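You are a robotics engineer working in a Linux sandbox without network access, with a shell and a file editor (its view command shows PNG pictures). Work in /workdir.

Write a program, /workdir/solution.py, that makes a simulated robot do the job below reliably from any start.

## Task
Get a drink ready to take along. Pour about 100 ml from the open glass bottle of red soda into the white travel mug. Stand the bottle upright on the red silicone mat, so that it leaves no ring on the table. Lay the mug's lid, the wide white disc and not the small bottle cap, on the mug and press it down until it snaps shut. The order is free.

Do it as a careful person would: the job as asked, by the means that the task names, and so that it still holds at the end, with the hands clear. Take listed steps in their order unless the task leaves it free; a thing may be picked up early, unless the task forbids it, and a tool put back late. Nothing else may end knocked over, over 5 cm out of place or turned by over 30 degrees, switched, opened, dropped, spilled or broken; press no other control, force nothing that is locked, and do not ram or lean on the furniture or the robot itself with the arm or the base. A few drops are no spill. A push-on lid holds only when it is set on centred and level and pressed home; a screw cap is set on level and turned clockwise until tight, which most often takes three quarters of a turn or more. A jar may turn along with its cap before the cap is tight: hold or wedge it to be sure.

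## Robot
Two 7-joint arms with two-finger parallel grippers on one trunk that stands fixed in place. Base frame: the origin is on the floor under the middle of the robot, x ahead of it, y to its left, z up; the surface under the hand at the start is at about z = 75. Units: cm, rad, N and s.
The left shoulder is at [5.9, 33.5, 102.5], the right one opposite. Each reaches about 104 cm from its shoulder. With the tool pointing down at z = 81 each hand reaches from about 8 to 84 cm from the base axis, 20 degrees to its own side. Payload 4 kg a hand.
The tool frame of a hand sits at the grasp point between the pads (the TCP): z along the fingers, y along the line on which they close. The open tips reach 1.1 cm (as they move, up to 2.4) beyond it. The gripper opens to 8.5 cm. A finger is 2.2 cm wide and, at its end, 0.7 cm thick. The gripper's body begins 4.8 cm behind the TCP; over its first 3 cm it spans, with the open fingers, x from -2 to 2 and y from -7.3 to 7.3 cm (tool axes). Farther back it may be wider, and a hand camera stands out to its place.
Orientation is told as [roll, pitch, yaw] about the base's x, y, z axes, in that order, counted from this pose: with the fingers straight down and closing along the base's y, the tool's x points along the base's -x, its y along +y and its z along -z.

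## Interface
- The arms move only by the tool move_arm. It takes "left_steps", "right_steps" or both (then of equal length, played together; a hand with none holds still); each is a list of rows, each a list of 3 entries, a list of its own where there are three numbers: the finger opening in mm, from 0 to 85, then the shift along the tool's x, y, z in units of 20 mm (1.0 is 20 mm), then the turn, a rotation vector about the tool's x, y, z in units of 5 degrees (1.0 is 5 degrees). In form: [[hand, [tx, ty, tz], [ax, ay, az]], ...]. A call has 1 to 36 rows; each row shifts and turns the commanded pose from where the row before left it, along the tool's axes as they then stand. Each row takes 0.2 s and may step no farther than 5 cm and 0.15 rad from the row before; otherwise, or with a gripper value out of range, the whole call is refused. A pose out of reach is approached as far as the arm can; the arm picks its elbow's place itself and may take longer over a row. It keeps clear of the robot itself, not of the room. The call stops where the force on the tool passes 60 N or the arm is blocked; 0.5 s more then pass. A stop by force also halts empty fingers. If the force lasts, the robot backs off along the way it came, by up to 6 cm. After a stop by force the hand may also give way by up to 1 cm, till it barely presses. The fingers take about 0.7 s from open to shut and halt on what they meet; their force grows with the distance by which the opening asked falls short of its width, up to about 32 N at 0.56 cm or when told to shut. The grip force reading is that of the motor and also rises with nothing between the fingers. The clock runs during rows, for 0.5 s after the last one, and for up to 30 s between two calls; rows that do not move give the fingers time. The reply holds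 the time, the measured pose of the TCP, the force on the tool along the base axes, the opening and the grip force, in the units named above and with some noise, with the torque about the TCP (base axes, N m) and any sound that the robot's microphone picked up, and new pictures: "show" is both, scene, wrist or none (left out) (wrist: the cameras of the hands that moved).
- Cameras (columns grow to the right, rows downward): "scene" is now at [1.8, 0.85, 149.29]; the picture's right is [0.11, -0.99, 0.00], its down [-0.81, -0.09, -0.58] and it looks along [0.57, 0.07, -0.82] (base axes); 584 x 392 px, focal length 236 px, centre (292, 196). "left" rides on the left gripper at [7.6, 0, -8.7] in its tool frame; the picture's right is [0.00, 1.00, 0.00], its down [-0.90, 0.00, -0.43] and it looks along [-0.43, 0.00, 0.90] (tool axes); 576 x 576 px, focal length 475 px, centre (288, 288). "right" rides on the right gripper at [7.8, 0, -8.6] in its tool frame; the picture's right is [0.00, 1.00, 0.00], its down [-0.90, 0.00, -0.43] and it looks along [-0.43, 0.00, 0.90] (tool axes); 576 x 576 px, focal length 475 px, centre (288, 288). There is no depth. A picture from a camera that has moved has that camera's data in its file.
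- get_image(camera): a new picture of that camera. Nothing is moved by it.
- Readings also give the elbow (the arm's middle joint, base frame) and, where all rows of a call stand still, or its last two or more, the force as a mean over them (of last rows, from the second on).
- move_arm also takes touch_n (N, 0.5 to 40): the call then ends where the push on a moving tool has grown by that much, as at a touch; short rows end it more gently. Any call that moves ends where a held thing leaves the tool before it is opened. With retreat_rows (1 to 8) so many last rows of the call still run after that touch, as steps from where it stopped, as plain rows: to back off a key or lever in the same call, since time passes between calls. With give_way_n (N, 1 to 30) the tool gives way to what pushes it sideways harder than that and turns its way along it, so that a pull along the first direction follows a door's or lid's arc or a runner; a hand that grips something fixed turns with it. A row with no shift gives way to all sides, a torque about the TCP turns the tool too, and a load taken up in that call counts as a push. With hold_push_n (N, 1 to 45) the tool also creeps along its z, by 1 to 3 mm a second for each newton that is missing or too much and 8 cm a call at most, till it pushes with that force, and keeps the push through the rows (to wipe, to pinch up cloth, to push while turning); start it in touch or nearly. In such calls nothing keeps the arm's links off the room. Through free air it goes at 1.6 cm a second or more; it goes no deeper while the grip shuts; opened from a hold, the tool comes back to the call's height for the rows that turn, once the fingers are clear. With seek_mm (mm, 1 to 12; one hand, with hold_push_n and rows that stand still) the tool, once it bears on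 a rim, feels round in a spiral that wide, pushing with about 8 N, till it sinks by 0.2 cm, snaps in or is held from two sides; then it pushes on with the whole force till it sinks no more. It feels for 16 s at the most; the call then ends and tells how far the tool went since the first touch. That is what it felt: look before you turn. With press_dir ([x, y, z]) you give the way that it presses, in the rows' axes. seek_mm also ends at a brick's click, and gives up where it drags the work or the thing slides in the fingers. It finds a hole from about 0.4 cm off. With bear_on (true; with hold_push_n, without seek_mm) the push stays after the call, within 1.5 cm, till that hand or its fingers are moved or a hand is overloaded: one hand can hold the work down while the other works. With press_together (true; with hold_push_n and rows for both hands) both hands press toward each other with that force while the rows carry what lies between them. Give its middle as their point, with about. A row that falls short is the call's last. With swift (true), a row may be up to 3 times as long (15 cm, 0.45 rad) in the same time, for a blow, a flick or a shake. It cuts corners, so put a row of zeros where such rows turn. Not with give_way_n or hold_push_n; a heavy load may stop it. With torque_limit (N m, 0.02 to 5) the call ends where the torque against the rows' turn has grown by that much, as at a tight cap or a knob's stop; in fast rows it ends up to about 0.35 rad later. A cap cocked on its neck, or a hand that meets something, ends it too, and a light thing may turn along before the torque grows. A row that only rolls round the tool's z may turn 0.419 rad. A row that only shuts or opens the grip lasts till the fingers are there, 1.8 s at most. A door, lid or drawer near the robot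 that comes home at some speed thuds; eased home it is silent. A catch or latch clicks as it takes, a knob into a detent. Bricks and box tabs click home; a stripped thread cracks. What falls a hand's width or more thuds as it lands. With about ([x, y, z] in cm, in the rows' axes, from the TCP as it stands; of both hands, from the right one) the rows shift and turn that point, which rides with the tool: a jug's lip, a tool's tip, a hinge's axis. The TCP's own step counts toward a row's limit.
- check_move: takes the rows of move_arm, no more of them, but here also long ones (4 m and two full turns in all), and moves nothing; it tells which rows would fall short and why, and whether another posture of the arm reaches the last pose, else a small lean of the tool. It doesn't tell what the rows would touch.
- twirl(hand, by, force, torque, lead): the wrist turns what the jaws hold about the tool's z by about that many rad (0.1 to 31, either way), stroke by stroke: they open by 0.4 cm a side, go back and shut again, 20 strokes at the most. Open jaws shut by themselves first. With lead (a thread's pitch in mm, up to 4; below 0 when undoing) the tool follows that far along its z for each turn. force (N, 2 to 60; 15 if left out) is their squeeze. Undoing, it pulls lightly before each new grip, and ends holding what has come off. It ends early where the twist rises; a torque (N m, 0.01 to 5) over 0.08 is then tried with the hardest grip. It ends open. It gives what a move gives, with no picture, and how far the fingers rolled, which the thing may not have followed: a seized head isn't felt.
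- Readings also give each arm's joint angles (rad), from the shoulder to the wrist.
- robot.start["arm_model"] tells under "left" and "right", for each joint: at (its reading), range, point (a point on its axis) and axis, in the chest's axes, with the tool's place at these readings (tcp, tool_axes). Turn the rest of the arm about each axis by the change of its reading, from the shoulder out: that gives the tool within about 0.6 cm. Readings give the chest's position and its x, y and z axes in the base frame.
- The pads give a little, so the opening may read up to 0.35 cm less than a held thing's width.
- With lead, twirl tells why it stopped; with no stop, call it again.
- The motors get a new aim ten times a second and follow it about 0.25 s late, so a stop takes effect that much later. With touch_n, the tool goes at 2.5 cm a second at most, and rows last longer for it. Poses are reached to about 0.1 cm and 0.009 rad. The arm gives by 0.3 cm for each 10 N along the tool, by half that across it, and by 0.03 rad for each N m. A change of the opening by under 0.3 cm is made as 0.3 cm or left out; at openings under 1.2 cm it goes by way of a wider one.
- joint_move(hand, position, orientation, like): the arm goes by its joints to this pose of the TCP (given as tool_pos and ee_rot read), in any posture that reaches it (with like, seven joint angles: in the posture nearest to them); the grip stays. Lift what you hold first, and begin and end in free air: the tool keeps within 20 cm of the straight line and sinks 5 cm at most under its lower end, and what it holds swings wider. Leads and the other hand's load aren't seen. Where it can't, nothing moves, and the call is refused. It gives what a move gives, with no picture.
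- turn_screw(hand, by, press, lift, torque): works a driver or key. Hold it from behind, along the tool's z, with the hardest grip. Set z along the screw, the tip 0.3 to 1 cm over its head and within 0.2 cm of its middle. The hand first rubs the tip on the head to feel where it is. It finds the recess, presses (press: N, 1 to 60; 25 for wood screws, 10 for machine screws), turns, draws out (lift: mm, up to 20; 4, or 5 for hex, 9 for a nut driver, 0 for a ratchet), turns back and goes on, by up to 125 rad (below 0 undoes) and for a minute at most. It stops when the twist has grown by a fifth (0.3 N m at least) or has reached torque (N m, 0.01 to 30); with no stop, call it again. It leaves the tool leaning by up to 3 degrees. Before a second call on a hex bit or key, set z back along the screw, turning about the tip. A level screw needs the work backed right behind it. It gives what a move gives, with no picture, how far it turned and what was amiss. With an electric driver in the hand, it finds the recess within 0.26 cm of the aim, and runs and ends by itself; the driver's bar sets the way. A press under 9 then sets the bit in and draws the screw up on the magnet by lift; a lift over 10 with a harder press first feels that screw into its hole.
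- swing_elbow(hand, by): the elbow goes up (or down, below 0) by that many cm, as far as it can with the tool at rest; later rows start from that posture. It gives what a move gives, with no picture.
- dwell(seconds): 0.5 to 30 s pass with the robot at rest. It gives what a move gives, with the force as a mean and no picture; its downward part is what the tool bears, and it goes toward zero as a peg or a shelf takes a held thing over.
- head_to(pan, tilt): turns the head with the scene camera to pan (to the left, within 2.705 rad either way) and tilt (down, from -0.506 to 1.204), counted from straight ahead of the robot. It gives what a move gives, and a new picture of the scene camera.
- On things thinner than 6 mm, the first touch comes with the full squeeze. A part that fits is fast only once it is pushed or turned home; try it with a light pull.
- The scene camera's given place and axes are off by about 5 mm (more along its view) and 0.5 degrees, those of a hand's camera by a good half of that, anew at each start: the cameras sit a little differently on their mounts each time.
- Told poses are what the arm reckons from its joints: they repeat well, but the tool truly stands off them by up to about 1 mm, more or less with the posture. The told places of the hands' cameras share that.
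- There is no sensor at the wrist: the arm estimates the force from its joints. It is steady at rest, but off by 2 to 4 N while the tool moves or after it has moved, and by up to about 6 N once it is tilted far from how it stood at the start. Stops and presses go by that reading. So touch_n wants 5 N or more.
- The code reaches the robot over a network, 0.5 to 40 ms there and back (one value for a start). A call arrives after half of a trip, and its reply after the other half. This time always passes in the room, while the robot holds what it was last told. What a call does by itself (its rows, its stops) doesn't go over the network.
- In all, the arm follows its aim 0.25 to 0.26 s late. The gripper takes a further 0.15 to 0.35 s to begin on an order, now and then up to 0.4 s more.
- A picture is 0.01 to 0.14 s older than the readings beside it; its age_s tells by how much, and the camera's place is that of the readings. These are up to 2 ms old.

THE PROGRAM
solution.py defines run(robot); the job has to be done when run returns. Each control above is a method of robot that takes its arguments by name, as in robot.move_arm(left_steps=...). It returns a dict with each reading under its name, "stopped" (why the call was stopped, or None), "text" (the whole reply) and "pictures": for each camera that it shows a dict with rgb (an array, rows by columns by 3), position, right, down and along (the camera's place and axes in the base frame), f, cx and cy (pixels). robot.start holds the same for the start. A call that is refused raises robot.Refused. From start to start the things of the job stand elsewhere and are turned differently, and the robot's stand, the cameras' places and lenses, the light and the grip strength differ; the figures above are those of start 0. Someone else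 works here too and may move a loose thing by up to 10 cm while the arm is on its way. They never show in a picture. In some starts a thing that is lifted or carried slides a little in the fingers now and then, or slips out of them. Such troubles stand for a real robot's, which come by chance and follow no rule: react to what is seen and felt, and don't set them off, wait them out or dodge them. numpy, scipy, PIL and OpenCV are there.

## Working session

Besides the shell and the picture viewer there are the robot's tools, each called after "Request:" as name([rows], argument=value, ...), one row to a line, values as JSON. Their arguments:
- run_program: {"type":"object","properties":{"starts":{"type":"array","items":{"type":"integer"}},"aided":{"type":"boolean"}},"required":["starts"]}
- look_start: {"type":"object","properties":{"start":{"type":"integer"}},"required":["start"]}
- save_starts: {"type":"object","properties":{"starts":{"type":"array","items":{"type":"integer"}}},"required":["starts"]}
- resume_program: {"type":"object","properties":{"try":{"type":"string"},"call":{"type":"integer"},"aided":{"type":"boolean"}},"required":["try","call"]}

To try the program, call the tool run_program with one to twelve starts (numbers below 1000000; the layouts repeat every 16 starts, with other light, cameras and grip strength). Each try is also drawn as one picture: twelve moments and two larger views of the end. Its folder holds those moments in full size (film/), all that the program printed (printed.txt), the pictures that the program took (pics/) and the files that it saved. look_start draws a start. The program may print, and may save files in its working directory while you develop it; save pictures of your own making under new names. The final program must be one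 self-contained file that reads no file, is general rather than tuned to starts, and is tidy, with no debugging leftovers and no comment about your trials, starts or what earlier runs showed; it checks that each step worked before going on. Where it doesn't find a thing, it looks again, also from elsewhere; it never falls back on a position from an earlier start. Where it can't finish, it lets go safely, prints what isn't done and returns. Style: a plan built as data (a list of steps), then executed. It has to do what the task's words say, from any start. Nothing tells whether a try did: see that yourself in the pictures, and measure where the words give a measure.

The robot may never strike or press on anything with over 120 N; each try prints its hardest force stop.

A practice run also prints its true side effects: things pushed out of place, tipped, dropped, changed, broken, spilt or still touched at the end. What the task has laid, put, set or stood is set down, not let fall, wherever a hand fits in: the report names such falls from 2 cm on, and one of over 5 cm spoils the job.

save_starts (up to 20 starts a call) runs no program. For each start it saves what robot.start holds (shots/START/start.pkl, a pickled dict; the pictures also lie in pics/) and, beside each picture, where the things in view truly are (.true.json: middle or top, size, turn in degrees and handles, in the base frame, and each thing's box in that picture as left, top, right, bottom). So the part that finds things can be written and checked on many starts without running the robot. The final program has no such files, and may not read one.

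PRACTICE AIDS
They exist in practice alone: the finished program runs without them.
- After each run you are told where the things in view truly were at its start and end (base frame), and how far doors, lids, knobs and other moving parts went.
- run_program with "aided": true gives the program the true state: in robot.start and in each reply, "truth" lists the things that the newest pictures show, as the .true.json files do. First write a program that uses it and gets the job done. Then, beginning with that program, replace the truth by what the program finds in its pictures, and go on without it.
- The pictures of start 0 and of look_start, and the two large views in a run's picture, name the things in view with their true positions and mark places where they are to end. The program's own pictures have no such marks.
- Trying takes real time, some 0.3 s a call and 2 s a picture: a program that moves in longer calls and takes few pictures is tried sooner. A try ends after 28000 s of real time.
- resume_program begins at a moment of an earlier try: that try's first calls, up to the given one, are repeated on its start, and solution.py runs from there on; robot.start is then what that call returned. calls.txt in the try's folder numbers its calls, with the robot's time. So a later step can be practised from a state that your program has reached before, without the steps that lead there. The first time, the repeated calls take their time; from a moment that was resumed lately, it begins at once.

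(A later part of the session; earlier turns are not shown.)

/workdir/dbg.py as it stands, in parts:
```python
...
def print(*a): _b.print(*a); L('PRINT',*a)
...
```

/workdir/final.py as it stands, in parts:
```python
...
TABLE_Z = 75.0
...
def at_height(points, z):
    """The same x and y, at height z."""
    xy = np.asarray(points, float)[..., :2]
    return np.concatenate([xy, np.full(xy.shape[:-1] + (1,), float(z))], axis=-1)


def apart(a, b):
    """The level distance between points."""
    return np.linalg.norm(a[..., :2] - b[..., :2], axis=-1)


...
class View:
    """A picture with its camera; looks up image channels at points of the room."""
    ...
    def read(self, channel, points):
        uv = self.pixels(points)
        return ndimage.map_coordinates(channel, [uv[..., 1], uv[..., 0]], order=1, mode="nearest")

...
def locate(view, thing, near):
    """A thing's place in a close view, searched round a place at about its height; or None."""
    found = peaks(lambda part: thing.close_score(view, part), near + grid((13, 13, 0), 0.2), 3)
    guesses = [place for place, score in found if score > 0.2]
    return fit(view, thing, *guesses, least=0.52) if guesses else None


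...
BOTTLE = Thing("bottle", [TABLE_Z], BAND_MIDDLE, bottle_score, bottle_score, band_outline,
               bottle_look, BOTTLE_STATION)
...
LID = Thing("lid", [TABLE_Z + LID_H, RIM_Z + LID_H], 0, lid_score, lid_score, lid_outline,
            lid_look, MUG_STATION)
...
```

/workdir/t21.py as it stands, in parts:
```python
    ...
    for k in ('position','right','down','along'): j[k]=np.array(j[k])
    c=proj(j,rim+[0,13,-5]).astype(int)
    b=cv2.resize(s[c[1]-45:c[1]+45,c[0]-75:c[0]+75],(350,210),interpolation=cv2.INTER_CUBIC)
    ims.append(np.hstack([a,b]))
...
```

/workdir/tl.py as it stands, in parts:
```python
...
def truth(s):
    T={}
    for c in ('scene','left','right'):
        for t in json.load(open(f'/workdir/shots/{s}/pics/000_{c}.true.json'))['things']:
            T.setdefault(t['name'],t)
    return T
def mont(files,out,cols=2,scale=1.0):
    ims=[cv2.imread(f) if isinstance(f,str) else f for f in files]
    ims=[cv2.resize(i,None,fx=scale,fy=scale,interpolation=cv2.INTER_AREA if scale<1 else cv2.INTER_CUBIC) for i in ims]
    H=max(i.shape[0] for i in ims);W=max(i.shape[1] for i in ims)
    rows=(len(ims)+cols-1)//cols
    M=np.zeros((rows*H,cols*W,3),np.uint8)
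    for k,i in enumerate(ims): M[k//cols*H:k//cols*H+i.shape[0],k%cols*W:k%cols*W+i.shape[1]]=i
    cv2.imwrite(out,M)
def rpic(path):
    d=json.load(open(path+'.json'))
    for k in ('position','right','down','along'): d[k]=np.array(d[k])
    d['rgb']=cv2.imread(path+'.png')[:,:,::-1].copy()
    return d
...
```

View /tmp/a.png

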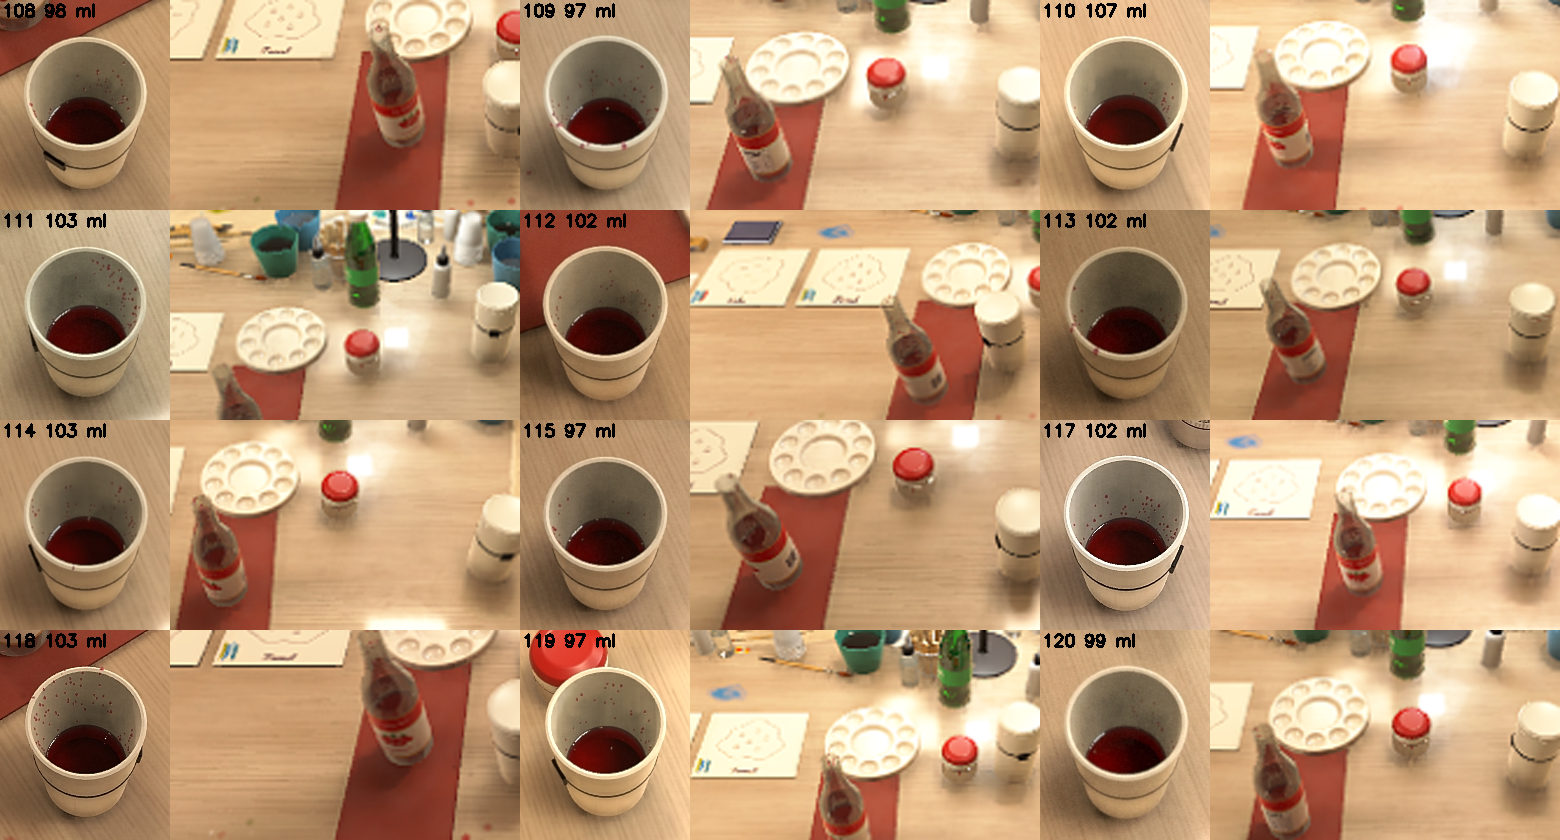

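Request:
run_program(starts=[2016,3105,4210,5315,6404,7509,8614,9703,10808,11913,13002,14107])

```text
start 2016: the program ran to its end; ended at 308 s after 157 calls; force stops 0; side effects: none; picture: runs/020_start2016/film.png
truly, at the start (base frame, cm): cranberry soda bottle middle [92.3, -12.3, 85.6], turned 168.0 degrees; white travel mug middle [56.2, 13.7, 81.3], turned -75.0 degrees; silicone iron rest middle [55.0, 25.0, 75.2], turned 180.0 degrees; mug lid middle [47.0, 0.0, 75.5], turned 180.0 degrees; bottle cap middle [55.0, -25.0, 75.6], turned -180.0 degrees; dial middle [70.0, 8.0, 79.8], turned to 0.0 degrees (shut 0.0, open 355.0)
truly, at the end (base frame, cm): cranberry soda bottle middle [50.4, 25.6, 86.0], turned -152.0 degrees; white travel mug middle [56.2, 13.7, 81.3], turned -76.0 degrees; silicone iron rest middle [55.0, 25.0, 75.2], turned -180.0 degrees; used round brush middle [46.0, -55.1, 84.1], turned -180.0 degrees; used flat brush middle [45.5, -56.0, 84.6], turned -180.0 degrees; used filbert brush middle [46.2, -56.9, 83.6], turned 180.0 degrees; mug lid middle [56.3, 13.7, 88.1], turned -176.0 degrees; brown brush pot middle [48.0, -56.0, 80.2], turned 180.0 degrees
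truly, parts that move: dial turns from 0 (shut) to 355 (open) degrees: 0 at the start, 0 to 0 on the way, 0 at the end
The mug holds 100 ml.
The drink is ready.

start 3105: the program ran to its end; ended at 314 s after 157 calls; force stops 0; side effects: none; picture: runs/020_start3105/film.png
truly, at the start (base frame, cm): cranberry soda bottle middle [70.5, 4.9, 85.6], turned 74.0 degrees; white travel mug middle [54.0, -7.2, 81.3], turned -165.0 degrees; silicone iron rest middle [50.0, 30.0, 75.2], turned 180.0 degrees; mug lid middle [42.0, 5.0, 75.5], turned 180.0 degrees; dial middle [65.0, 13.0, 79.8], turned to 0.0 degrees (shut 0.0, open 355.0); bottle cap middle [50.0, -20.0, 75.6], turned 180.0 degrees; kitchen timer middle [65.0, 13.0, 76.7], turned -90.0 degrees
truly, at the end (base frame, cm): cranberry soda bottle middle [47.8, 31.1, 86.0], turned 94.0 degrees; white travel mug middle [54.1, -7.2, 81.3], turned -165.0 degrees; silicone iron rest middle [50.0, 30.0, 75.2], turned 180.0 degrees; used round brush middle [41.0, -50.1, 84.1], turned -180.0 degrees; used flat brush middle [40.5, -51.0, 84.6], turned 180.0 degrees; used filbert brush middle [41.2, -52.0, 83.6], turned 180.0 degrees; brown brush pot middle [43.0, -51.0, 80.2], turned 180.0 degrees; forest practice board middle [70.5, 50.0, 75.3], turned -90.0 degrees
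truly, parts that move: dial turns from 0 (shut) to 355 (open) degrees: 0 at the start, 0 to 0 on the way, 0 at the end
The mug holds 105 ml.
The drink is ready.

start 4210: the program ran to its end; ended at 289 s after 142 calls; force stops 0; side effects: none; picture: runs/020_start4210/film.png
truly, at the start (base frame, cm): cranberry soda bottle middle [64.1, -26.6, 85.6], turned -168.0 degrees; white travel mug middle [48.3, -25.0, 81.3], turned -32.0 degrees; silicone iron rest middle [45.0, 15.0, 75.2], turned 180.0 degrees; bottle cap middle [77.3, -1.4, 94.5], turned 170.0 degrees; dial middle [60.0, -2.0, 79.8], turned to 0.0 degrees (shut 0.0, open 355.0); bottle cap middle [45.0, -35.0, 75.6], turned -180.0 degrees; kitchen timer middle [60.0, -2.0, 76.7], turned -90.0 degrees; green soda bottle middle [77.3, -1.4, 84.9], turned 170.0 degrees; spare palette middle [65.5, 13.5, 75.8], turned 180.0 degrees; nozzle cap middle [81.6, 7.4, 85.0], turned -180.0 degrees; cordless table lamp middle [89.9, -7.2, 92.3], turned 180.0 degrees; used round brush middle [36.0, -65.1, 84.1], turned -180.0 degrees; craft stick middle [82.7, 4.0, 80.0], turned 174.0 degrees; craft stick middle [82.7, 2.2, 80.0], turned -155.0 degrees; craft stick middle [82.8, 2.6, 80.0], turned 178.0 degrees; mug lid middle [37.0, -10.0, 75.5], turned 180.0 degrees
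truly, at the end (base frame, cm): cranberry soda bottle middle [43.3, 16.1, 86.0], turned -120.0 degrees; white travel mug middle [48.5, -25.0, 81.3], turned -32.0 degrees; silicone iron rest middle [45.0, 15.0, 75.2], turned -180.0 degrees; mug lid middle [48.5, -25.0, 88.1], turned 154.0 degrees; stoneware jar middle [40.0, 75.0, 80.2], turned -180.0 degrees; lake practice board middle [65.5, 55.0, 75.3], turned -90.0 degrees; forest practice board middle [65.5, 35.0, 75.3], turned -90.0 degrees; used round brush middle [36.0, -65.1, 84.1], turned -180.0 degrees; bottle cap middle [45.0, -35.0, 75.6], turned -180.0 degrees
truly, parts that move: dial turns from 0 (shut) to 355 (open) degrees: 0 at the start, 0 to 0 on the way, 0 at the end
The mug holds 101 ml.
The drink is ready.

start 5315: the program ran to its end; ended at 293 s after 146 calls; force stops 0; side effects: none; picture: runs/020_start5315/film.png
truly, at the start (base frame, cm): cranberry soda bottle middle [55.5, -6.4, 85.6], turned -169.0 degrees; white travel mug middle [41.4, -3.1, 81.3], turned -104.0 degrees; silicone iron rest middle [40.0, 30.0, 75.2], turned 180.0 degrees; bottle cap middle [40.0, -20.0, 75.6], turned 180.0 degrees; bottle cap middle [72.3, 13.6, 94.5], turned 170.0 degrees; dial middle [55.0, 13.0, 79.8], turned to 0.0 degrees (shut 0.0, open 355.0); kitchen timer middle [55.0, 13.0, 76.7], turned -90.0 degrees; mug lid middle [32.0, 5.0, 75.5], turned 180.0 degrees; spare palette middle [60.5, 28.5, 75.8], turned 180.0 degrees; small painted cloth middle [63.5, -26.2, 75.1], its own corners [[77.5, -20.5, 75.0], [53.0, -15.3, 75.1], [49.5, -31.9, 75.0], [74.0, -37.1, 75.0]], 100% lying open
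truly, at the end (base frame, cm): cranberry soda bottle middle [39.2, 30.5, 86.0], turned -147.0 degrees; white travel mug middle [41.4, -3.1, 81.3], turned -104.0 degrees; silicone iron rest middle [40.0, 30.0, 75.2], turned 180.0 degrees; used round brush middle [31.0, -50.1, 84.1], turned -180.0 degrees; used flat brush middle [30.5, -51.0, 84.6], turned 180.0 degrees; used filbert brush middle [31.2, -52.0, 83.6], turned 180.0 degrees; forest practice board middle [60.5, 50.0, 75.3], turned -90.0 degrees; brown brush pot middle [33.0, -51.0, 80.2], turned 180.0 degrees; spare palette middle [60.5, 28.5, 75.8], turned 180.0 degrees; bottle cap middle [40.0, -20.0, 75.6], turned 180.0 degrees; lake practice board middle [60.5, 70.0, 75.3], turned -90.0 degrees
truly, parts that move: dial turns from 0 (shut) to 355 (open) degrees: 0 at the start, 0 to 0 on the way, 0 at the end
The mug holds 95 ml.
The drink is ready.

start 6404: the program ran to its end; ended at 291 s after 147 calls; force stops 0; side effects: none; picture: runs/020_start6404/film.png
truly, at the start (base frame, cm): cranberry soda bottle middle [62.5, -13.8, 85.6], turned 52.0 degrees; white travel mug middle [68.4, -2.9, 81.3], turned -81.0 degrees; silicone iron rest middle [45.0, 20.0, 75.2], turned 180.0 degrees; mug lid middle [37.0, -5.0, 75.5], turned 180.0 degrees
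truly, at the end (base frame, cm): cranberry soda bottle middle [44.0, 18.0, 86.0], turned 90.0 degrees; white travel mug middle [68.5, -2.9, 81.3], turned -81.0 degrees; silicone iron rest middle [45.0, 20.0, 75.2], turned -180.0 degrees; used round brush middle [36.0, -60.1, 84.1], turned -180.0 degrees; used flat brush middle [35.5, -61.0, 84.6], turned -180.0 degrees; forest practice board middle [65.5, 40.0, 75.3], turned -90.0 degrees; used filbert brush middle [36.2, -61.9, 83.6], turned 180.0 degrees; bottle cap middle [45.0, -30.0, 75.6], turned -180.0 degrees; lake practice board middle [65.5, 60.0, 75.3], turned -90.0 degrees; brown brush pot middle [38.0, -61.0, 80.2], turned 180.0 degrees; stoneware jar middle [40.0, 80.0, 80.2], turned -180.0 degrees
truly, parts that move: dial turns from 0 (shut) to 355 (open) degrees: 0 at the start, 0 to 0 on the way, 0 at the end
The mug holds 103 ml.
The drink is ready.

start 7509: the program ran to its end; ended at 308 s after 153 calls; force stops 0; side effects: none; picture: runs/020_start7509/film.png
truly, at the start (base frame, cm): cranberry soda bottle middle [75.5, -10.9, 85.6], turned -131.0 degrees; white travel mug middle [53.8, -13.0, 81.3], turned 101.0 degrees; silicone iron rest middle [50.0, 15.0, 75.2], turned 180.0 degrees; dial middle [65.0, -2.0, 79.8], turned to 0.0 degrees (shut 0.0, open 355.0)
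truly, at the end (base frame, cm): cranberry soda bottle middle [49.9, 15.7, 86.0], turned -90.0 degrees; white travel mug middle [53.9, -12.9, 81.3], turned 101.0 degrees; silicone iron rest middle [50.0, 15.0, 75.2], turned 180.0 degrees; stoneware jar middle [45.0, 75.0, 80.2], turned 180.0 degrees; used round brush middle [41.0, -65.1, 84.1], turned -180.0 degrees; mug lid middle [53.9, -12.9, 88.0], turned 170.0 degrees; bottle cap middle [50.0, -35.0, 75.6], turned 180.0 degrees; lake practice board middle [70.5, 55.0, 75.3], turned -90.0 degrees; forest practice board middle [70.5, 35.0, 75.3], turned -90.0 degrees
truly, parts that move: dial turns from 0 (shut) to 355 (open) degrees: 0 at the start, 0 to 0 on the way, 0 at the end
The mug holds 98 ml.
The drink is ready.

start 8614: the program ran to its end; ended at 295 s after 158 calls; force stops 0; side effects: none; picture: runs/020_start8614/film.png
truly, at the start (base frame, cm): cranberry soda bottle middle [70.7, -9.9, 85.6], turned -135.0 degrees; white travel mug middle [42.7, 5.0, 81.3], turned 108.0 degrees; silicone iron rest middle [45.0, 20.0, 75.2], turned 180.0 degrees; used round brush middle [36.0, -60.1, 84.1], turned -180.0 degrees; used flat brush middle [35.5, -61.0, 84.6], turned 180.0 degrees; used filbert brush middle [36.2, -62.0, 83.6], turned 180.0 degrees; brown brush pot middle [38.0, -61.0, 80.2], turned 180.0 degrees
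truly, at the end (base frame, cm): cranberry soda bottle middle [43.8, 18.5, 86.0], turned -95.0 degrees; white travel mug middle [42.8, 5.0, 81.3], turned 108.0 degrees; silicone iron rest middle [45.0, 20.0, 75.2], turned 180.0 degrees; used round brush middle [36.0, -60.1, 84.1], turned -180.0 degrees; used flat brush middle [35.5, -61.0, 84.6], turned 180.0 degrees; forest practice board middle [65.5, 40.0, 75.3], turned -90.0 degrees; used filbert brush middle [36.2, -62.0, 83.6], turned 180.0 degrees; bottle cap middle [45.0, -30.0, 75.6], turned 180.0 degrees; lake practice board middle [65.5, 60.0, 75.3], turned -90.0 degrees; brown brush pot middle [38.0, -61.0, 80.2], turned 180.0 degrees; stoneware jar middle [40.0, 80.0, 80.2], turned 180.0 degrees
truly, parts that move: dial turns from 0 (shut) to 355 (open) degrees: 0 at the start, 0 to 0 on the way, 0 at the end
The mug holds 101 ml.
The drink is ready.

start 9703: the program ran to its end; ended at 292 s after 144 calls; force stops 0; side effects: none; picture: runs/020_start9703/film.png
truly, at the start (base frame, cm): cranberry soda bottle middle [67.5, -22.9, 85.6], turned -157.0 degrees; white travel mug middle [59.8, -11.3, 81.3], turned -24.0 degrees; silicone iron rest middle [45.0, 15.0, 75.2], turned 180.0 degrees; dial middle [60.0, -2.0, 79.8], turned to 0.0 degrees (shut 0.0, open 355.0); kitchen timer middle [60.0, -2.0, 76.7], turned -90.0 degrees; bottle cap middle [77.3, -1.4, 94.5], turned 170.0 degrees; spare palette middle [65.5, 13.5, 75.8], turned 180.0 degrees; mug lid middle [37.0, -10.0, 75.5], turned 180.0 degrees; green soda bottle middle [77.3, -1.4, 84.9], turned 170.0 degrees
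truly, at the end (base frame, cm): cranberry soda bottle middle [43.9, 15.6, 86.0], turned -115.0 degrees; white travel mug middle [59.9, -11.4, 81.3], turned -24.0 degrees; silicone iron rest middle [45.0, 15.0, 75.2], turned 180.0 degrees; stoneware jar middle [40.0, 75.0, 80.2], turned 180.0 degrees; lake practice board middle [65.5, 55.0, 75.3], turned -90.0 degrees; forest practice board middle [65.5, 35.0, 75.3], turned -90.0 degrees; used round brush middle [36.0, -65.1, 84.1], turned -180.0 degrees; bottle cap middle [45.0, -35.0, 75.6], turned 180.0 degrees
truly, parts that move: dial turns from 0 (shut) to 355 (open) degrees: 0 at the start, 0 to 0 on the way, 0 at the end; lamp button slides from 0 (shut) to 2 (open) mm: -0 at the start, -0 to -0 on the way, -0 at the end
The mug holds 104 ml.
The drink is ready.

start 10808: the program ran to its end; ended at 281 s after 141 calls; force stops 0; side effects: none; picture: runs/020_start10808/film.png
truly, at the start (base frame, cm): cranberry soda bottle middle [72.4, -13.1, 85.6], turned -1.0 degrees; white travel mug middle [54.0, -20.3, 81.3], turned -133.0 degrees; silicone iron rest middle [45.0, 15.0, 75.2], turned 180.0 degrees; bottle cap middle [45.0, -35.0, 75.6], turned 180.0 degrees; dial middle [60.0, -2.0, 79.8], turned to 0.0 degrees (shut 0.0, open 355.0); bottle cap middle [77.3, -1.4, 94.5], turned 170.0 degrees; kitchen timer middle [60.0, -2.0, 76.7], turned -90.0 degrees; spare palette middle [65.5, 13.5, 75.8], turned 180.0 degrees; mug lid middle [37.0, -10.0, 75.5], turned 180.0 degrees; used round brush middle [36.0, -65.1, 84.1], turned -180.0 degrees
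truly, at the end (base frame, cm): cranberry soda bottle middle [45.0, 14.7, 86.0], turned 32.0 degrees; white travel mug middle [54.0, -20.3, 81.3], turned -133.0 degrees; silicone iron rest middle [45.0, 15.0, 75.2], turned 180.0 degrees; mug lid middle [54.0, -20.3, 88.0], turned 158.0 degrees; stoneware jar middle [40.0, 75.0, 80.2], turned 180.0 degrees; lake practice board middle [65.5, 55.0, 75.3], turned -90.0 degrees; forest practice board middle [65.5, 35.0, 75.3], turned -90.0 degrees; bottle cap middle [45.0, -35.0, 75.6], turned 180.0 degrees; used round brush middle [36.0, -65.1, 84.1], turned -180.0 degrees
truly, parts that move: dial turns from 0 (shut) to 355 (open) degrees: 0 at the start, 0 to 0 on the way, 0 at the end
The mug holds 98 ml.
The drink is ready.

start 11913: the program ran to its end; ended at 296 s after 151 calls; force stops 0; side effects: none; picture: runs/020_start11913/film.png
truly, at the start (base frame, cm): cranberry soda bottle middle [73.8, -16.9, 85.6], turned -84.0 degrees; white travel mug middle [59.2, -17.1, 81.3], turned 36.0 degrees; silicone iron rest middle [50.0, 10.0, 75.2], turned 180.0 degrees; mug lid middle [42.0, -15.0, 75.5], turned 180.0 degrees; bottle cap middle [50.0, -40.0, 75.6], turned 180.0 degrees
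truly, at the end (base frame, cm): cranberry soda bottle middle [49.5, 10.7, 86.0], turned -57.0 degrees; white travel mug middle [59.3, -17.1, 81.3], turned 36.0 degrees; silicone iron rest middle [50.0, 10.0, 75.2], turned 180.0 degrees; stoneware jar middle [45.0, 70.0, 80.2], turned 180.0 degrees; lake practice board middle [70.5, 50.0, 75.3], turned -90.0 degrees; bottle cap middle [50.0, -40.0, 75.6], turned 180.0 degrees; mug lid middle [59.3, -17.1, 88.1], turned 171.0 degrees
truly, parts that move: dial turns from 0 (shut) to 355 (open) degrees: 0 at the start, 0 to 0 on the way, 0 at the end
The mug holds 104 ml.
The drink is ready.

start 13002: the program ran to its end; ended at 301 s after 151 calls; force stops 0; side effects: none; picture: runs/020_start13002/film.png
truly, at the start (base frame, cm): cranberry soda bottle middle [62.7, -16.6, 85.6], turned 93.0 degrees; white travel mug middle [35.4, -20.9, 81.3], turned -147.0 degrees; silicone iron rest middle [45.0, 15.0, 75.2], turned 180.0 degrees; bottle cap middle [45.0, -35.0, 75.6], turned -180.0 degrees; bottle cap middle [77.3, -1.4, 94.5], turned 170.0 degrees; dial middle [60.0, -2.0, 79.8], turned to 0.0 degrees (shut 0.0, open 355.0); used round brush middle [36.0, -65.1, 84.1], turned -180.0 degrees; kitchen timer middle [60.0, -2.0, 76.7], turned -90.0 degrees; mug lid middle [37.0, -10.0, 75.5], turned 180.0 degrees; brown brush pot middle [38.0, -66.0, 80.2], turned 180.0 degrees
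truly, at the end (base frame, cm): cranberry soda bottle middle [42.6, 14.3, 86.0], turned 128.0 degrees; white travel mug middle [35.5, -20.9, 81.3], turned -147.0 degrees; silicone iron rest middle [45.0, 15.0, 75.2], turned 180.0 degrees; mug lid middle [35.5, -20.9, 88.1], turned 128.0 degrees; stoneware jar middle [40.0, 75.0, 80.2], turned -180.0 degrees; lake practice board middle [65.5, 55.0, 75.3], turned -90.0 degrees; forest practice board middle [65.5, 35.0, 75.3], turned -90.0 degrees; used round brush middle [36.0, -65.1, 84.1], turned -180.0 degrees; bottle cap middle [45.0, -35.0, 75.6], turned -180.0 degrees
truly, parts that move: dial turns from 0 (shut) to 355 (open) degrees: 0 at the start, 0 to 0 on the way, 0 at the end
The mug holds 98 ml.
The drink is ready.

start 14107: the program ran to its end; ended at 275 s after 141 calls; force stops 0; side effects: none; picture: runs/020_start14107/film.png
truly, at the start (base frame, cm): cranberry soda bottle middle [67.5, -27.9, 85.6], turned 0.0 degrees; white travel mug middle [48.4, -13.3, 81.3], turned 62.0 degrees; silicone iron rest middle [45.0, 10.0, 75.2], turned 180.0 degrees; bottle cap middle [45.0, -40.0, 75.6], turned 180.0 degrees; dial middle [60.0, -7.0, 79.8], turned to 0.0 degrees (shut 0.0, open 355.0); mug lid middle [37.0, -15.0, 75.5], turned 180.0 degrees; small painted cloth middle [68.5, -46.2, 75.1], its own corners [[82.5, -40.5, 75.0], [57.9, -35.3, 75.1], [54.5, -51.9, 75.0], [79.0, -57.1, 75.0]], 100% lying open
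truly, at the end (base frame, cm): cranberry soda bottle middle [44.9, 10.1, 86.0], turned 44.0 degrees; white travel mug middle [48.5, -13.2, 81.3], turned 62.0 degrees; silicone iron rest middle [45.0, 10.0, 75.2], turned 180.0 degrees; stoneware jar middle [40.0, 70.0, 80.2], turned 180.0 degrees; lake practice board middle [65.5, 50.0, 75.3], turned -90.0 degrees; mug lid middle [48.5, -13.2, 88.0], turned -120.0 degrees; bottle cap middle [45.0, -40.0, 75.6], turned 180.0 degrees; forest practice board middle [65.5, 30.0, 75.3], turned -90.0 degrees; work card middle [63.0, 67.0, 75.0], turned -90.0 degrees
truly, parts that move: dial turns from 0 (shut) to 355 (open) degrees: 0 at the start, 0 to 0 on the way, 0 at the end
The mug holds 97 ml.
The drink is ready.
```

```bash
cd /workdir && sed -i 's/rim+\[0,13,-5\]/rim+[-3,13,-7]/; s/c\[1\]-45:c\[1\]+45,c\[0\]-75:c\[0\]+75/c[1]-54:c[1]+54,c[0]-90:c[0]+90/' t21.py && python t21.py 020
```

```text
(no output)
```

View /tmp/a.png

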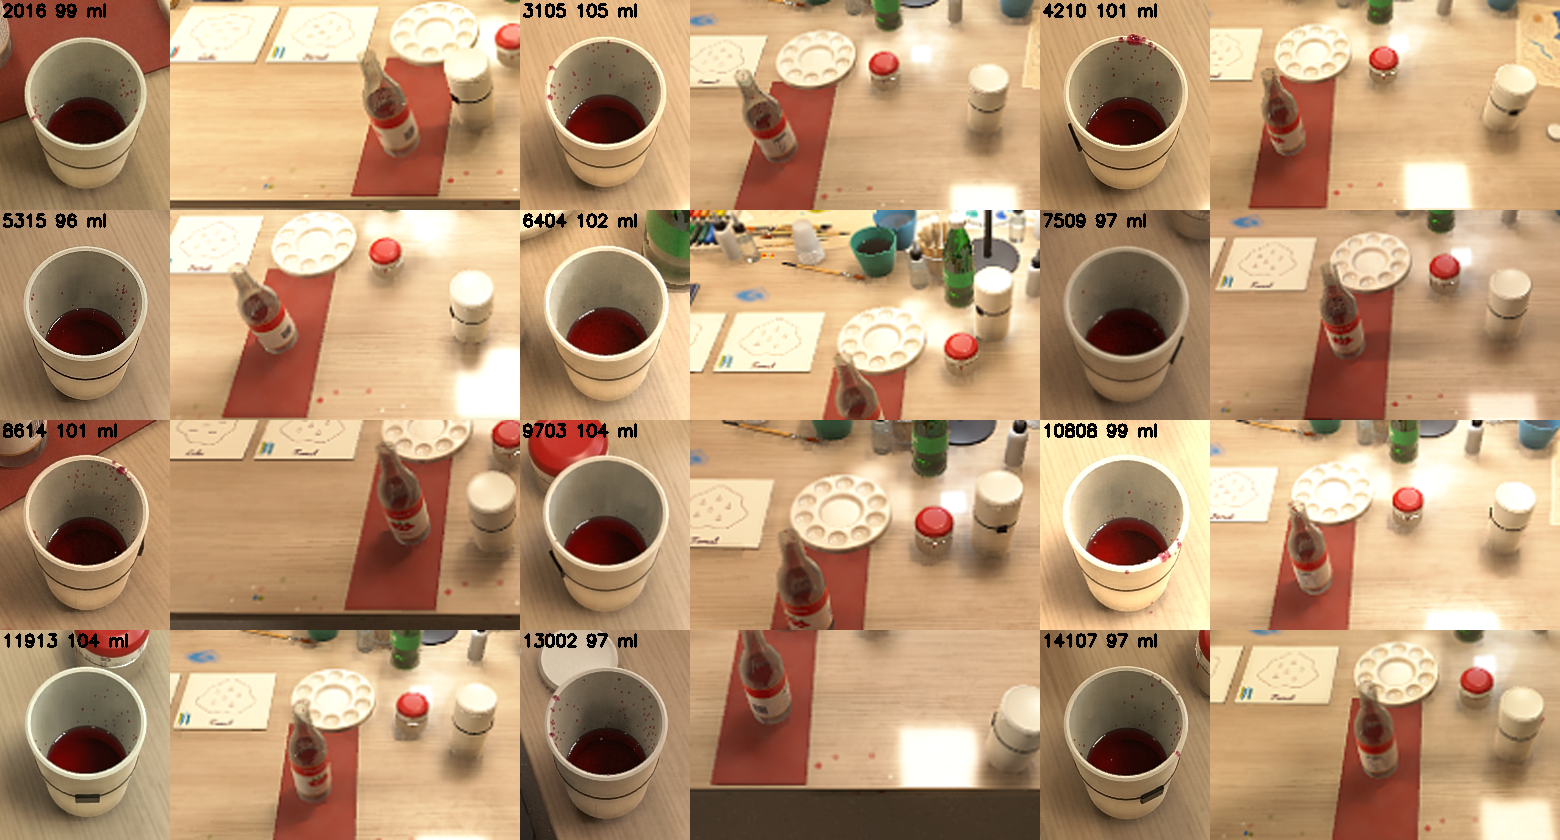

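```bash
cd /workdir && python - <<'E'
from tl import *
ims=[]
for r in ('020_start4210','020_start10808','019_start109'):
    F=sorted(glob.glob(f'runs/{r}/pics/*right.png')); ims+=[F[-4],F[-1]]
mont(ims[0::2]+ims[1::2],'/tmp/a.png',3,0.9)
E
```

```text
(no output)
```

View /tmp/a.png

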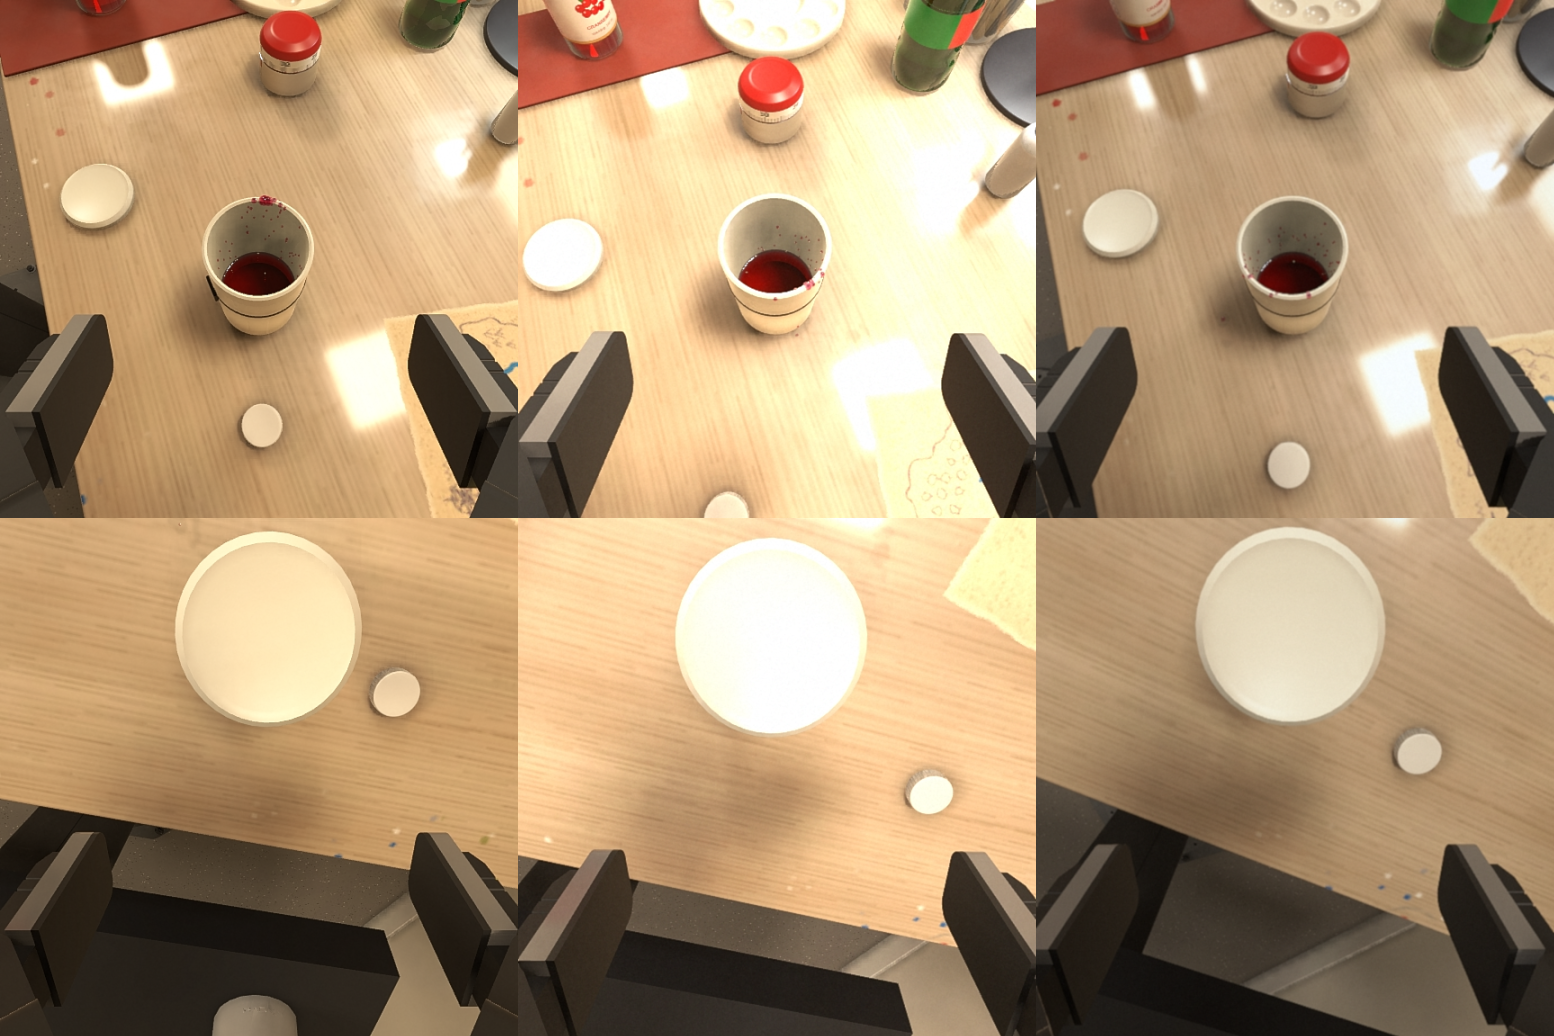

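Request:
run_program(starts=[101,103,104,118,1,6,7], aided=true)

```text
start 101: the program ran to its end; ended at 301 s after 151 calls; force stops 0; side effects: none; picture: runs/021_start101/film.png
truly, at the start (base frame, cm): cranberry soda bottle middle [75.5, -10.9, 85.6], turned -131.0 degrees; white travel mug middle [53.8, -13.0, 81.3], turned 101.0 degrees; silicone iron rest middle [50.0, 15.0, 75.2], turned 180.0 degrees; bottle cap middle [50.0, -35.0, 75.6], turned 180.0 degrees; mug lid middle [42.0, -10.0, 75.5], turned 180.0 degrees
truly, at the end (base frame, cm): cranberry soda bottle middle [49.7, 15.3, 86.0], turned -90.0 degrees; white travel mug middle [53.9, -13.0, 81.3], turned 101.0 degrees; silicone iron rest middle [50.0, 15.0, 75.2], turned 180.0 degrees; stoneware jar middle [45.0, 75.0, 80.2], turned 180.0 degrees; used round brush middle [41.0, -65.1, 84.1], turned -180.0 degrees; mug lid middle [53.9, -13.0, 88.1], turned 170.0 degrees; bottle cap middle [50.0, -35.0, 75.6], turned 180.0 degrees; lake practice board middle [70.5, 55.0, 75.3], turned -90.0 degrees; forest practice board middle [70.5, 35.0, 75.3], turned -90.0 degrees
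truly, parts that move: dial turns from 0 (shut) to 355 (open) degrees: 0 at the start, 0 to 0 on the way, 0 at the end
The mug holds 100 ml.
The drink is ready.

start 103: the program ran to its end; ended at 295 s after 147 calls; force stops 0; side effects: none; picture: runs/021_start103/film.png
truly, at the start (base frame, cm): cranberry soda bottle middle [67.5, -22.9, 85.6], turned -157.0 degrees; white travel mug middle [59.8, -11.3, 81.3], turned -24.0 degrees; silicone iron rest middle [45.0, 15.0, 75.2], turned 180.0 degrees; dial middle [60.0, -2.0, 79.8], turned to 0.0 degrees (shut 0.0, open 355.0); bottle cap middle [77.3, -1.4, 94.5], turned 170.0 degrees; kitchen timer middle [60.0, -2.0, 76.7], turned -90.0 degrees; mug lid middle [37.0, -10.0, 75.5], turned 180.0 degrees; spare palette middle [65.5, 13.5, 75.8], turned 180.0 degrees; green soda bottle middle [77.3, -1.4, 84.9], turned 170.0 degrees; nozzle cap middle [81.6, 7.3, 85.0], turned 180.0 degrees; bottle cap middle [45.0, -35.0, 75.6], turned 180.0 degrees
truly, at the end (base frame, cm): cranberry soda bottle middle [44.9, 14.5, 86.0], turned -120.0 degrees; white travel mug middle [59.9, -11.3, 81.3], turned -24.0 degrees; silicone iron rest middle [45.0, 15.0, 75.2], turned 180.0 degrees; stoneware jar middle [40.0, 75.0, 80.2], turned 180.0 degrees; lake practice board middle [65.5, 55.0, 75.3], turned -90.0 degrees; forest practice board middle [65.5, 35.0, 75.3], turned -90.0 degrees; bottle cap middle [45.0, -35.0, 75.6], turned 180.0 degrees; used round brush middle [36.0, -65.1, 84.1], turned -180.0 degrees
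truly, parts that move: dial turns from 0 (shut) to 355 (open) degrees: 0 at the start, 0 to 0 on the way, 0 at the end
The mug holds 99 ml.
The drink is ready.

start 104: the program ran to its end; ended at 288 s after 143 calls; force stops 0; side effects: none; picture: runs/021_start104/film.png
truly, at the start (base frame, cm): cranberry soda bottle middle [72.4, -13.1, 85.6], turned -1.0 degrees; white travel mug middle [54.0, -20.3, 81.3], turned -133.0 degrees; silicone iron rest middle [45.0, 15.0, 75.2], turned 180.0 degrees; bottle cap middle [45.0, -35.0, 75.6], turned 180.0 degrees; mug lid middle [37.0, -10.0, 75.5], turned 180.0 degrees
truly, at the end (base frame, cm): cranberry soda bottle middle [45.0, 13.6, 86.0], turned 30.0 degrees; white travel mug middle [54.0, -20.3, 81.3], turned -133.0 degrees; silicone iron rest middle [45.0, 15.0, 75.2], turned 180.0 degrees; mug lid middle [54.1, -20.3, 88.1], turned 152.0 degrees; stoneware jar middle [40.0, 75.0, 80.2], turned 180.0 degrees; lake practice board middle [65.5, 55.0, 75.3], turned -90.0 degrees; forest practice board middle [65.5, 35.0, 75.3], turned -90.0 degrees; bottle cap middle [45.0, -35.0, 75.6], turned 180.0 degrees; used round brush middle [36.0, -65.1, 84.1], turned -180.0 degrees
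truly, parts that move: dial turns from 0 (shut) to 355 (open) degrees: 0 at the start, 0 to 0 on the way, 0 at the end
The mug holds 104 ml.
The drink is ready.

start 118: the program ran to its end; ended at 310 s after 167 calls; force stops 0; side effects: none; picture: runs/021_start118/film.png
truly, at the start (base frame, cm): cranberry soda bottle middle [70.7, -9.9, 85.6], turned -135.0 degrees; white travel mug middle [42.7, 5.0, 81.3], turned 108.0 degrees; silicone iron rest middle [45.0, 20.0, 75.2], turned 180.0 degrees; used round brush middle [36.0, -60.1, 84.1], turned -180.0 degrees; used flat brush middle [35.5, -61.0, 84.6], turned 180.0 degrees; used filbert brush middle [36.2, -62.0, 83.6], turned 180.0 degrees; brown brush pot middle [38.0, -61.0, 80.2], turned 180.0 degrees; dial middle [60.0, 3.0, 79.8], turned to 0.0 degrees (shut 0.0, open 355.0)
truly, at the end (base frame, cm): cranberry soda bottle middle [45.5, 20.1, 86.0], turned -95.0 degrees; white travel mug middle [42.7, 5.0, 81.3], turned 108.0 degrees; silicone iron rest middle [45.0, 20.0, 75.2], turned 180.0 degrees; used round brush middle [36.0, -60.1, 84.1], turned -180.0 degrees; used flat brush middle [35.5, -61.0, 84.6], turned 180.0 degrees; forest practice board middle [65.5, 40.0, 75.3], turned -90.0 degrees; used filbert brush middle [36.2, -62.0, 83.6], turned 180.0 degrees; bottle cap middle [45.0, -30.0, 75.6], turned 180.0 degrees; lake practice board middle [65.5, 60.0, 75.3], turned -90.0 degrees; brown brush pot middle [38.0, -61.0, 80.2], turned 180.0 degrees; stoneware jar middle [40.0, 80.0, 80.2], turned 180.0 degrees
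truly, parts that move: dial turns from 0 (shut) to 355 (open) degrees: 0 at the start, 0 to 0 on the way, 0 at the end
Setback in take_body: the left hand was stopped in row 6 (left hand): the held thing left the tool; the commanded pose is now the measured one.
The mug holds 100 ml.
The drink is ready.

start 1: the program ran to its end; ended at 326 s after 165 calls; force stops 0; side effects: none; picture: runs/021_start1/film.png
truly, at the start (base frame, cm): cranberry soda bottle middle [70.5, 4.9, 85.6], turned 74.0 degrees; white travel mug middle [54.0, -7.2, 81.3], turned -165.0 degrees; silicone iron rest middle [50.0, 30.0, 75.2], turned 180.0 degrees
truly, at the end (base frame, cm): cranberry soda bottle middle [49.6, 30.2, 86.0], turned 91.0 degrees; white travel mug middle [54.0, -7.2, 81.3], turned -165.0 degrees; silicone iron rest middle [50.0, 30.0, 75.2], turned 180.0 degrees; used round brush middle [41.0, -50.1, 84.1], turned -180.0 degrees; used flat brush middle [40.5, -51.0, 84.6], turned 180.0 degrees; used filbert brush middle [41.2, -52.0, 83.6], turned 180.0 degrees; brown brush pot middle [43.0, -51.0, 80.2], turned 180.0 degrees; forest practice board middle [70.5, 50.0, 75.3], turned -90.0 degrees
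truly, parts that move: dial turns from 0 (shut) to 355 (open) degrees: 0 at the start, 0 to 0 on the way, 0 at the end
The mug holds 102 ml.
The drink is ready.

start 6: the program ran to its end; ended at 286 s after 151 calls; force stops 0; side effects: none; picture: runs/021_start6/film.png
truly, at the start (base frame, cm): cranberry soda bottle middle [70.7, -9.9, 85.6], turned -135.0 degrees; white travel mug middle [42.7, 5.0, 81.3], turned 108.0 degrees; silicone iron rest middle [45.0, 20.0, 75.2], turned 180.0 degrees; used round brush middle [36.0, -60.1, 84.1], turned -180.0 degrees; used flat brush middle [35.5, -61.0, 84.6], turned 180.0 degrees; used filbert brush middle [36.2, -62.0, 83.6], turned 180.0 degrees; brown brush pot middle [38.0, -61.0, 80.2], turned 180.0 degrees
truly, at the end (base frame, cm): cranberry soda bottle middle [44.0, 19.8, 86.0], turned -90.0 degrees; white travel mug middle [42.7, 5.1, 81.3], turned 108.0 degrees; silicone iron rest middle [45.0, 20.0, 75.2], turned 180.0 degrees; used round brush middle [36.0, -60.1, 84.1], turned -180.0 degrees; used flat brush middle [35.5, -61.0, 84.6], turned 180.0 degrees; forest practice board middle [65.5, 40.0, 75.3], turned -90.0 degrees; used filbert brush middle [36.2, -62.0, 83.6], turned 180.0 degrees; bottle cap middle [45.0, -30.0, 75.6], turned 180.0 degrees; lake practice board middle [65.5, 60.0, 75.3], turned -90.0 degrees; brown brush pot middle [38.0, -61.0, 80.2], turned 180.0 degrees; stoneware jar middle [40.0, 80.0, 80.2], turned 180.0 degrees
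truly, parts that move: dial turns from 0 (shut) to 355 (open) degrees: 0 at the start, 0 to 0 on the way, 0 at the end
The mug holds 102 ml.
The drink is ready.

start 7: the program ran to its end; ended at 317 s after 158 calls; force stops 0; side effects: none; picture: runs/021_start7/film.png
truly, at the start (base frame, cm): cranberry soda bottle middle [67.5, -22.9, 85.6], turned -157.0 degrees; white travel mug middle [59.8, -11.3, 81.3], turned -24.0 degrees; silicone iron rest middle [45.0, 15.0, 75.2], turned 180.0 degrees; bottle cap middle [45.0, -35.0, 75.6], turned 180.0 degrees; dial middle [60.0, -2.0, 79.8], turned to 0.0 degrees (shut 0.0, open 355.0)
truly, at the end (base frame, cm): cranberry soda bottle middle [44.9, 15.2, 86.0], turned -120.0 degrees; white travel mug middle [59.8, -11.3, 81.3], turned -24.0 degrees; silicone iron rest middle [45.0, 15.0, 75.2], turned 180.0 degrees; stoneware jar middle [40.0, 75.0, 80.2], turned 180.0 degrees; lake practice board middle [65.5, 55.0, 75.3], turned -90.0 degrees; forest practice board middle [65.5, 35.0, 75.3], turned -90.0 degrees; used round brush middle [36.0, -65.1, 84.1], turned -180.0 degrees; bottle cap middle [45.0, -35.0, 75.6], turned 180.0 degrees
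truly, parts that move: dial turns from 0 (shut) to 355 (open) degrees: 0 at the start, 0 to 0 on the way, 0 at the end
Setback in take_neck: the right hand was stopped in row 7 (right hand): the held thing left the tool; the commanded pose is now the measured one.
The mug holds 106 ml.
The drink is ready.
```

```bash
cd /workdir && cat > t22.py <<'E'
from tl import *
from multiprocessing import Pool
exec(open('final.py').read())
warnings.simplefilter('ignore')
def one(d):
    s=int(d.split('start')[1]); T=truth(s%16)
    b=np.array(T['cranberry soda bottle']['centre'],float); lid=np.array(T['silicone iron rest']['centre'],float)+[-8,-25,0]
    F=sorted(glob.glob(d+'/pics/*right.png'))
    fb=locate(View(rpic(F[1][:-4])),BOTTLE,at_height(b,TABLE_Z))
    fl=locate(View(rpic(F[-3][:-4])),LID,at_height(lid,76))
    return s,None if fb is None else round(float(apart(fb,b)),1),None if fl is None else round(float(apart(fl,lid)),1)
with Pool(2) as P: print(P.map(one,sorted(glob.glob('runs/019_*')+glob.glob('runs/02[01]_*'))))
E
python t22.py; md5sum solution.py final.py runs/020_start2016/solution.py; python -m pyflakes solution.py; grep -n -i "truth\|open(\|debug\|trial\|start [0-9]\|runs/" solution.py; sed -n '/^# -* the plan/,$p' solution.py
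```

```text
[(108, 0.1, 0.3), (109, 0.4, None), (110, 0.2, 0.1), (111, 0.5, 0.3), (112, 0.2, 0.4), (113, 0.2, 0.3), (114, 0.2, None), (115, 0.4, None), (117, 0.8, None), (118, 0.4, 0.4), (119, 0.5, None), (120, 0.3, 0.1), (10808, 0.7, None), (11913, 0.2, None), (13002, 0.2, 0.1), (14107, 0.3, 0.4), (2016, 0.3, 0.4), (3105, 0.4, None), (4210, 0.3, 0.5), (5315, 0.4, None), (6404, 0.2, 0.1), (7509, 0.1, 0.2), (8614, 0.5, 0.4), (9703, 0.5, 0.3), (1, 0.6, 0.3), (101, 0.4, None), (103, 0.2, None), (104, 0.8, 0.5), (118, 0.3, 0.4), (6, 0.4, None), (7, 0.4, 0.2)]
415ef7172e9850900eebce692ff4bef1  solution.py
415ef7172e9850900eebce692ff4bef1  final.py
415ef7172e9850900eebce692ff4bef1  runs/020_start2016/solution.py
# ---------------------------------------------------------------- the plan

ON_MAT = "stand the bottle on the mat"
POURED = "pour 100 ml into the mug"
CLOSED = "snap the lid onto the mug"
ATTEMPTS = 8

Step = namedtuple("Step", "goal action")
PLAN = [
    Step(ON_MAT, choose_spot),
    Step(ON_MAT, take_neck),
    Step(ON_MAT, stand_by_neck),
    Step(ON_MAT, check_bottle),
    Step(POURED, watch_mug),
    Step(POURED, take_body),
    Step(POURED, pour),
    Step(POURED, stand_by_body),
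    Step(POURED, check_volume),
    Step(POURED, check_bottle),
    Step(CLOSED, park_left),
    Step(CLOSED, take_lid),
    Step(CLOSED, lay_lid),
    Step(CLOSED, press_lid),
    Step(CLOSED, park_right),
]


def let_go(job, on_the_spot):
    """Puts down what a hand holds, in its place or else on the spot, and draws both hands clear."""
    job.call("dwell", seconds=1.0)
    for hand in ("right", "left"):
        if job.holds(hand) and on_the_spot:
            job.lower(hand, TABLE_Z, np.inf)
        elif job.holds(hand):
            job.put_down(job)
        if job.opening[hand] != OPEN:
            job.grip(hand, OPEN)
    job.withdraw("right")
    if job.put_down is stand_by_body and ON_MAT not in job.achieved:
        job.withdraw("left")
        look_at_bottle(job)
    job.park(LEFT_STATION)


def open_goals(job):
    return [goal for goal in dict.fromkeys(step.goal for step in PLAN) if goal not in job.achieved]


def run(robot):
    """Runs the steps of the first open goal; after a setback, lets go and takes stock again."""
    job, attempts = Job(robot), Counter()
    while open_goals(job) and attempts[open_goals(job)[0]] < ATTEMPTS:
        goal = open_goals(job)[0]
        attempts[goal] += 1
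        try:
            for step in PLAN:
                if step.goal == goal:
                    step.action(job)
        except Setback as setback:
            print(f"Setback in {step.action.__name__}: {setback}.")
            for on_the_spot in (False, False, True):
                try:
                    let_go(job, on_the_spot)
                    break
                except Setback as hindrance:
                    print(f"Setback in letting go: {hindrance}.")
            else:
                break
    undone = open_goals(job) + ([POURED + " and no more"] if job.overfilled else [])
    print("Not done: " + "; ".join(undone) + "." if undone else "The drink is ready.")
python3.13: No module named pyflakes
```

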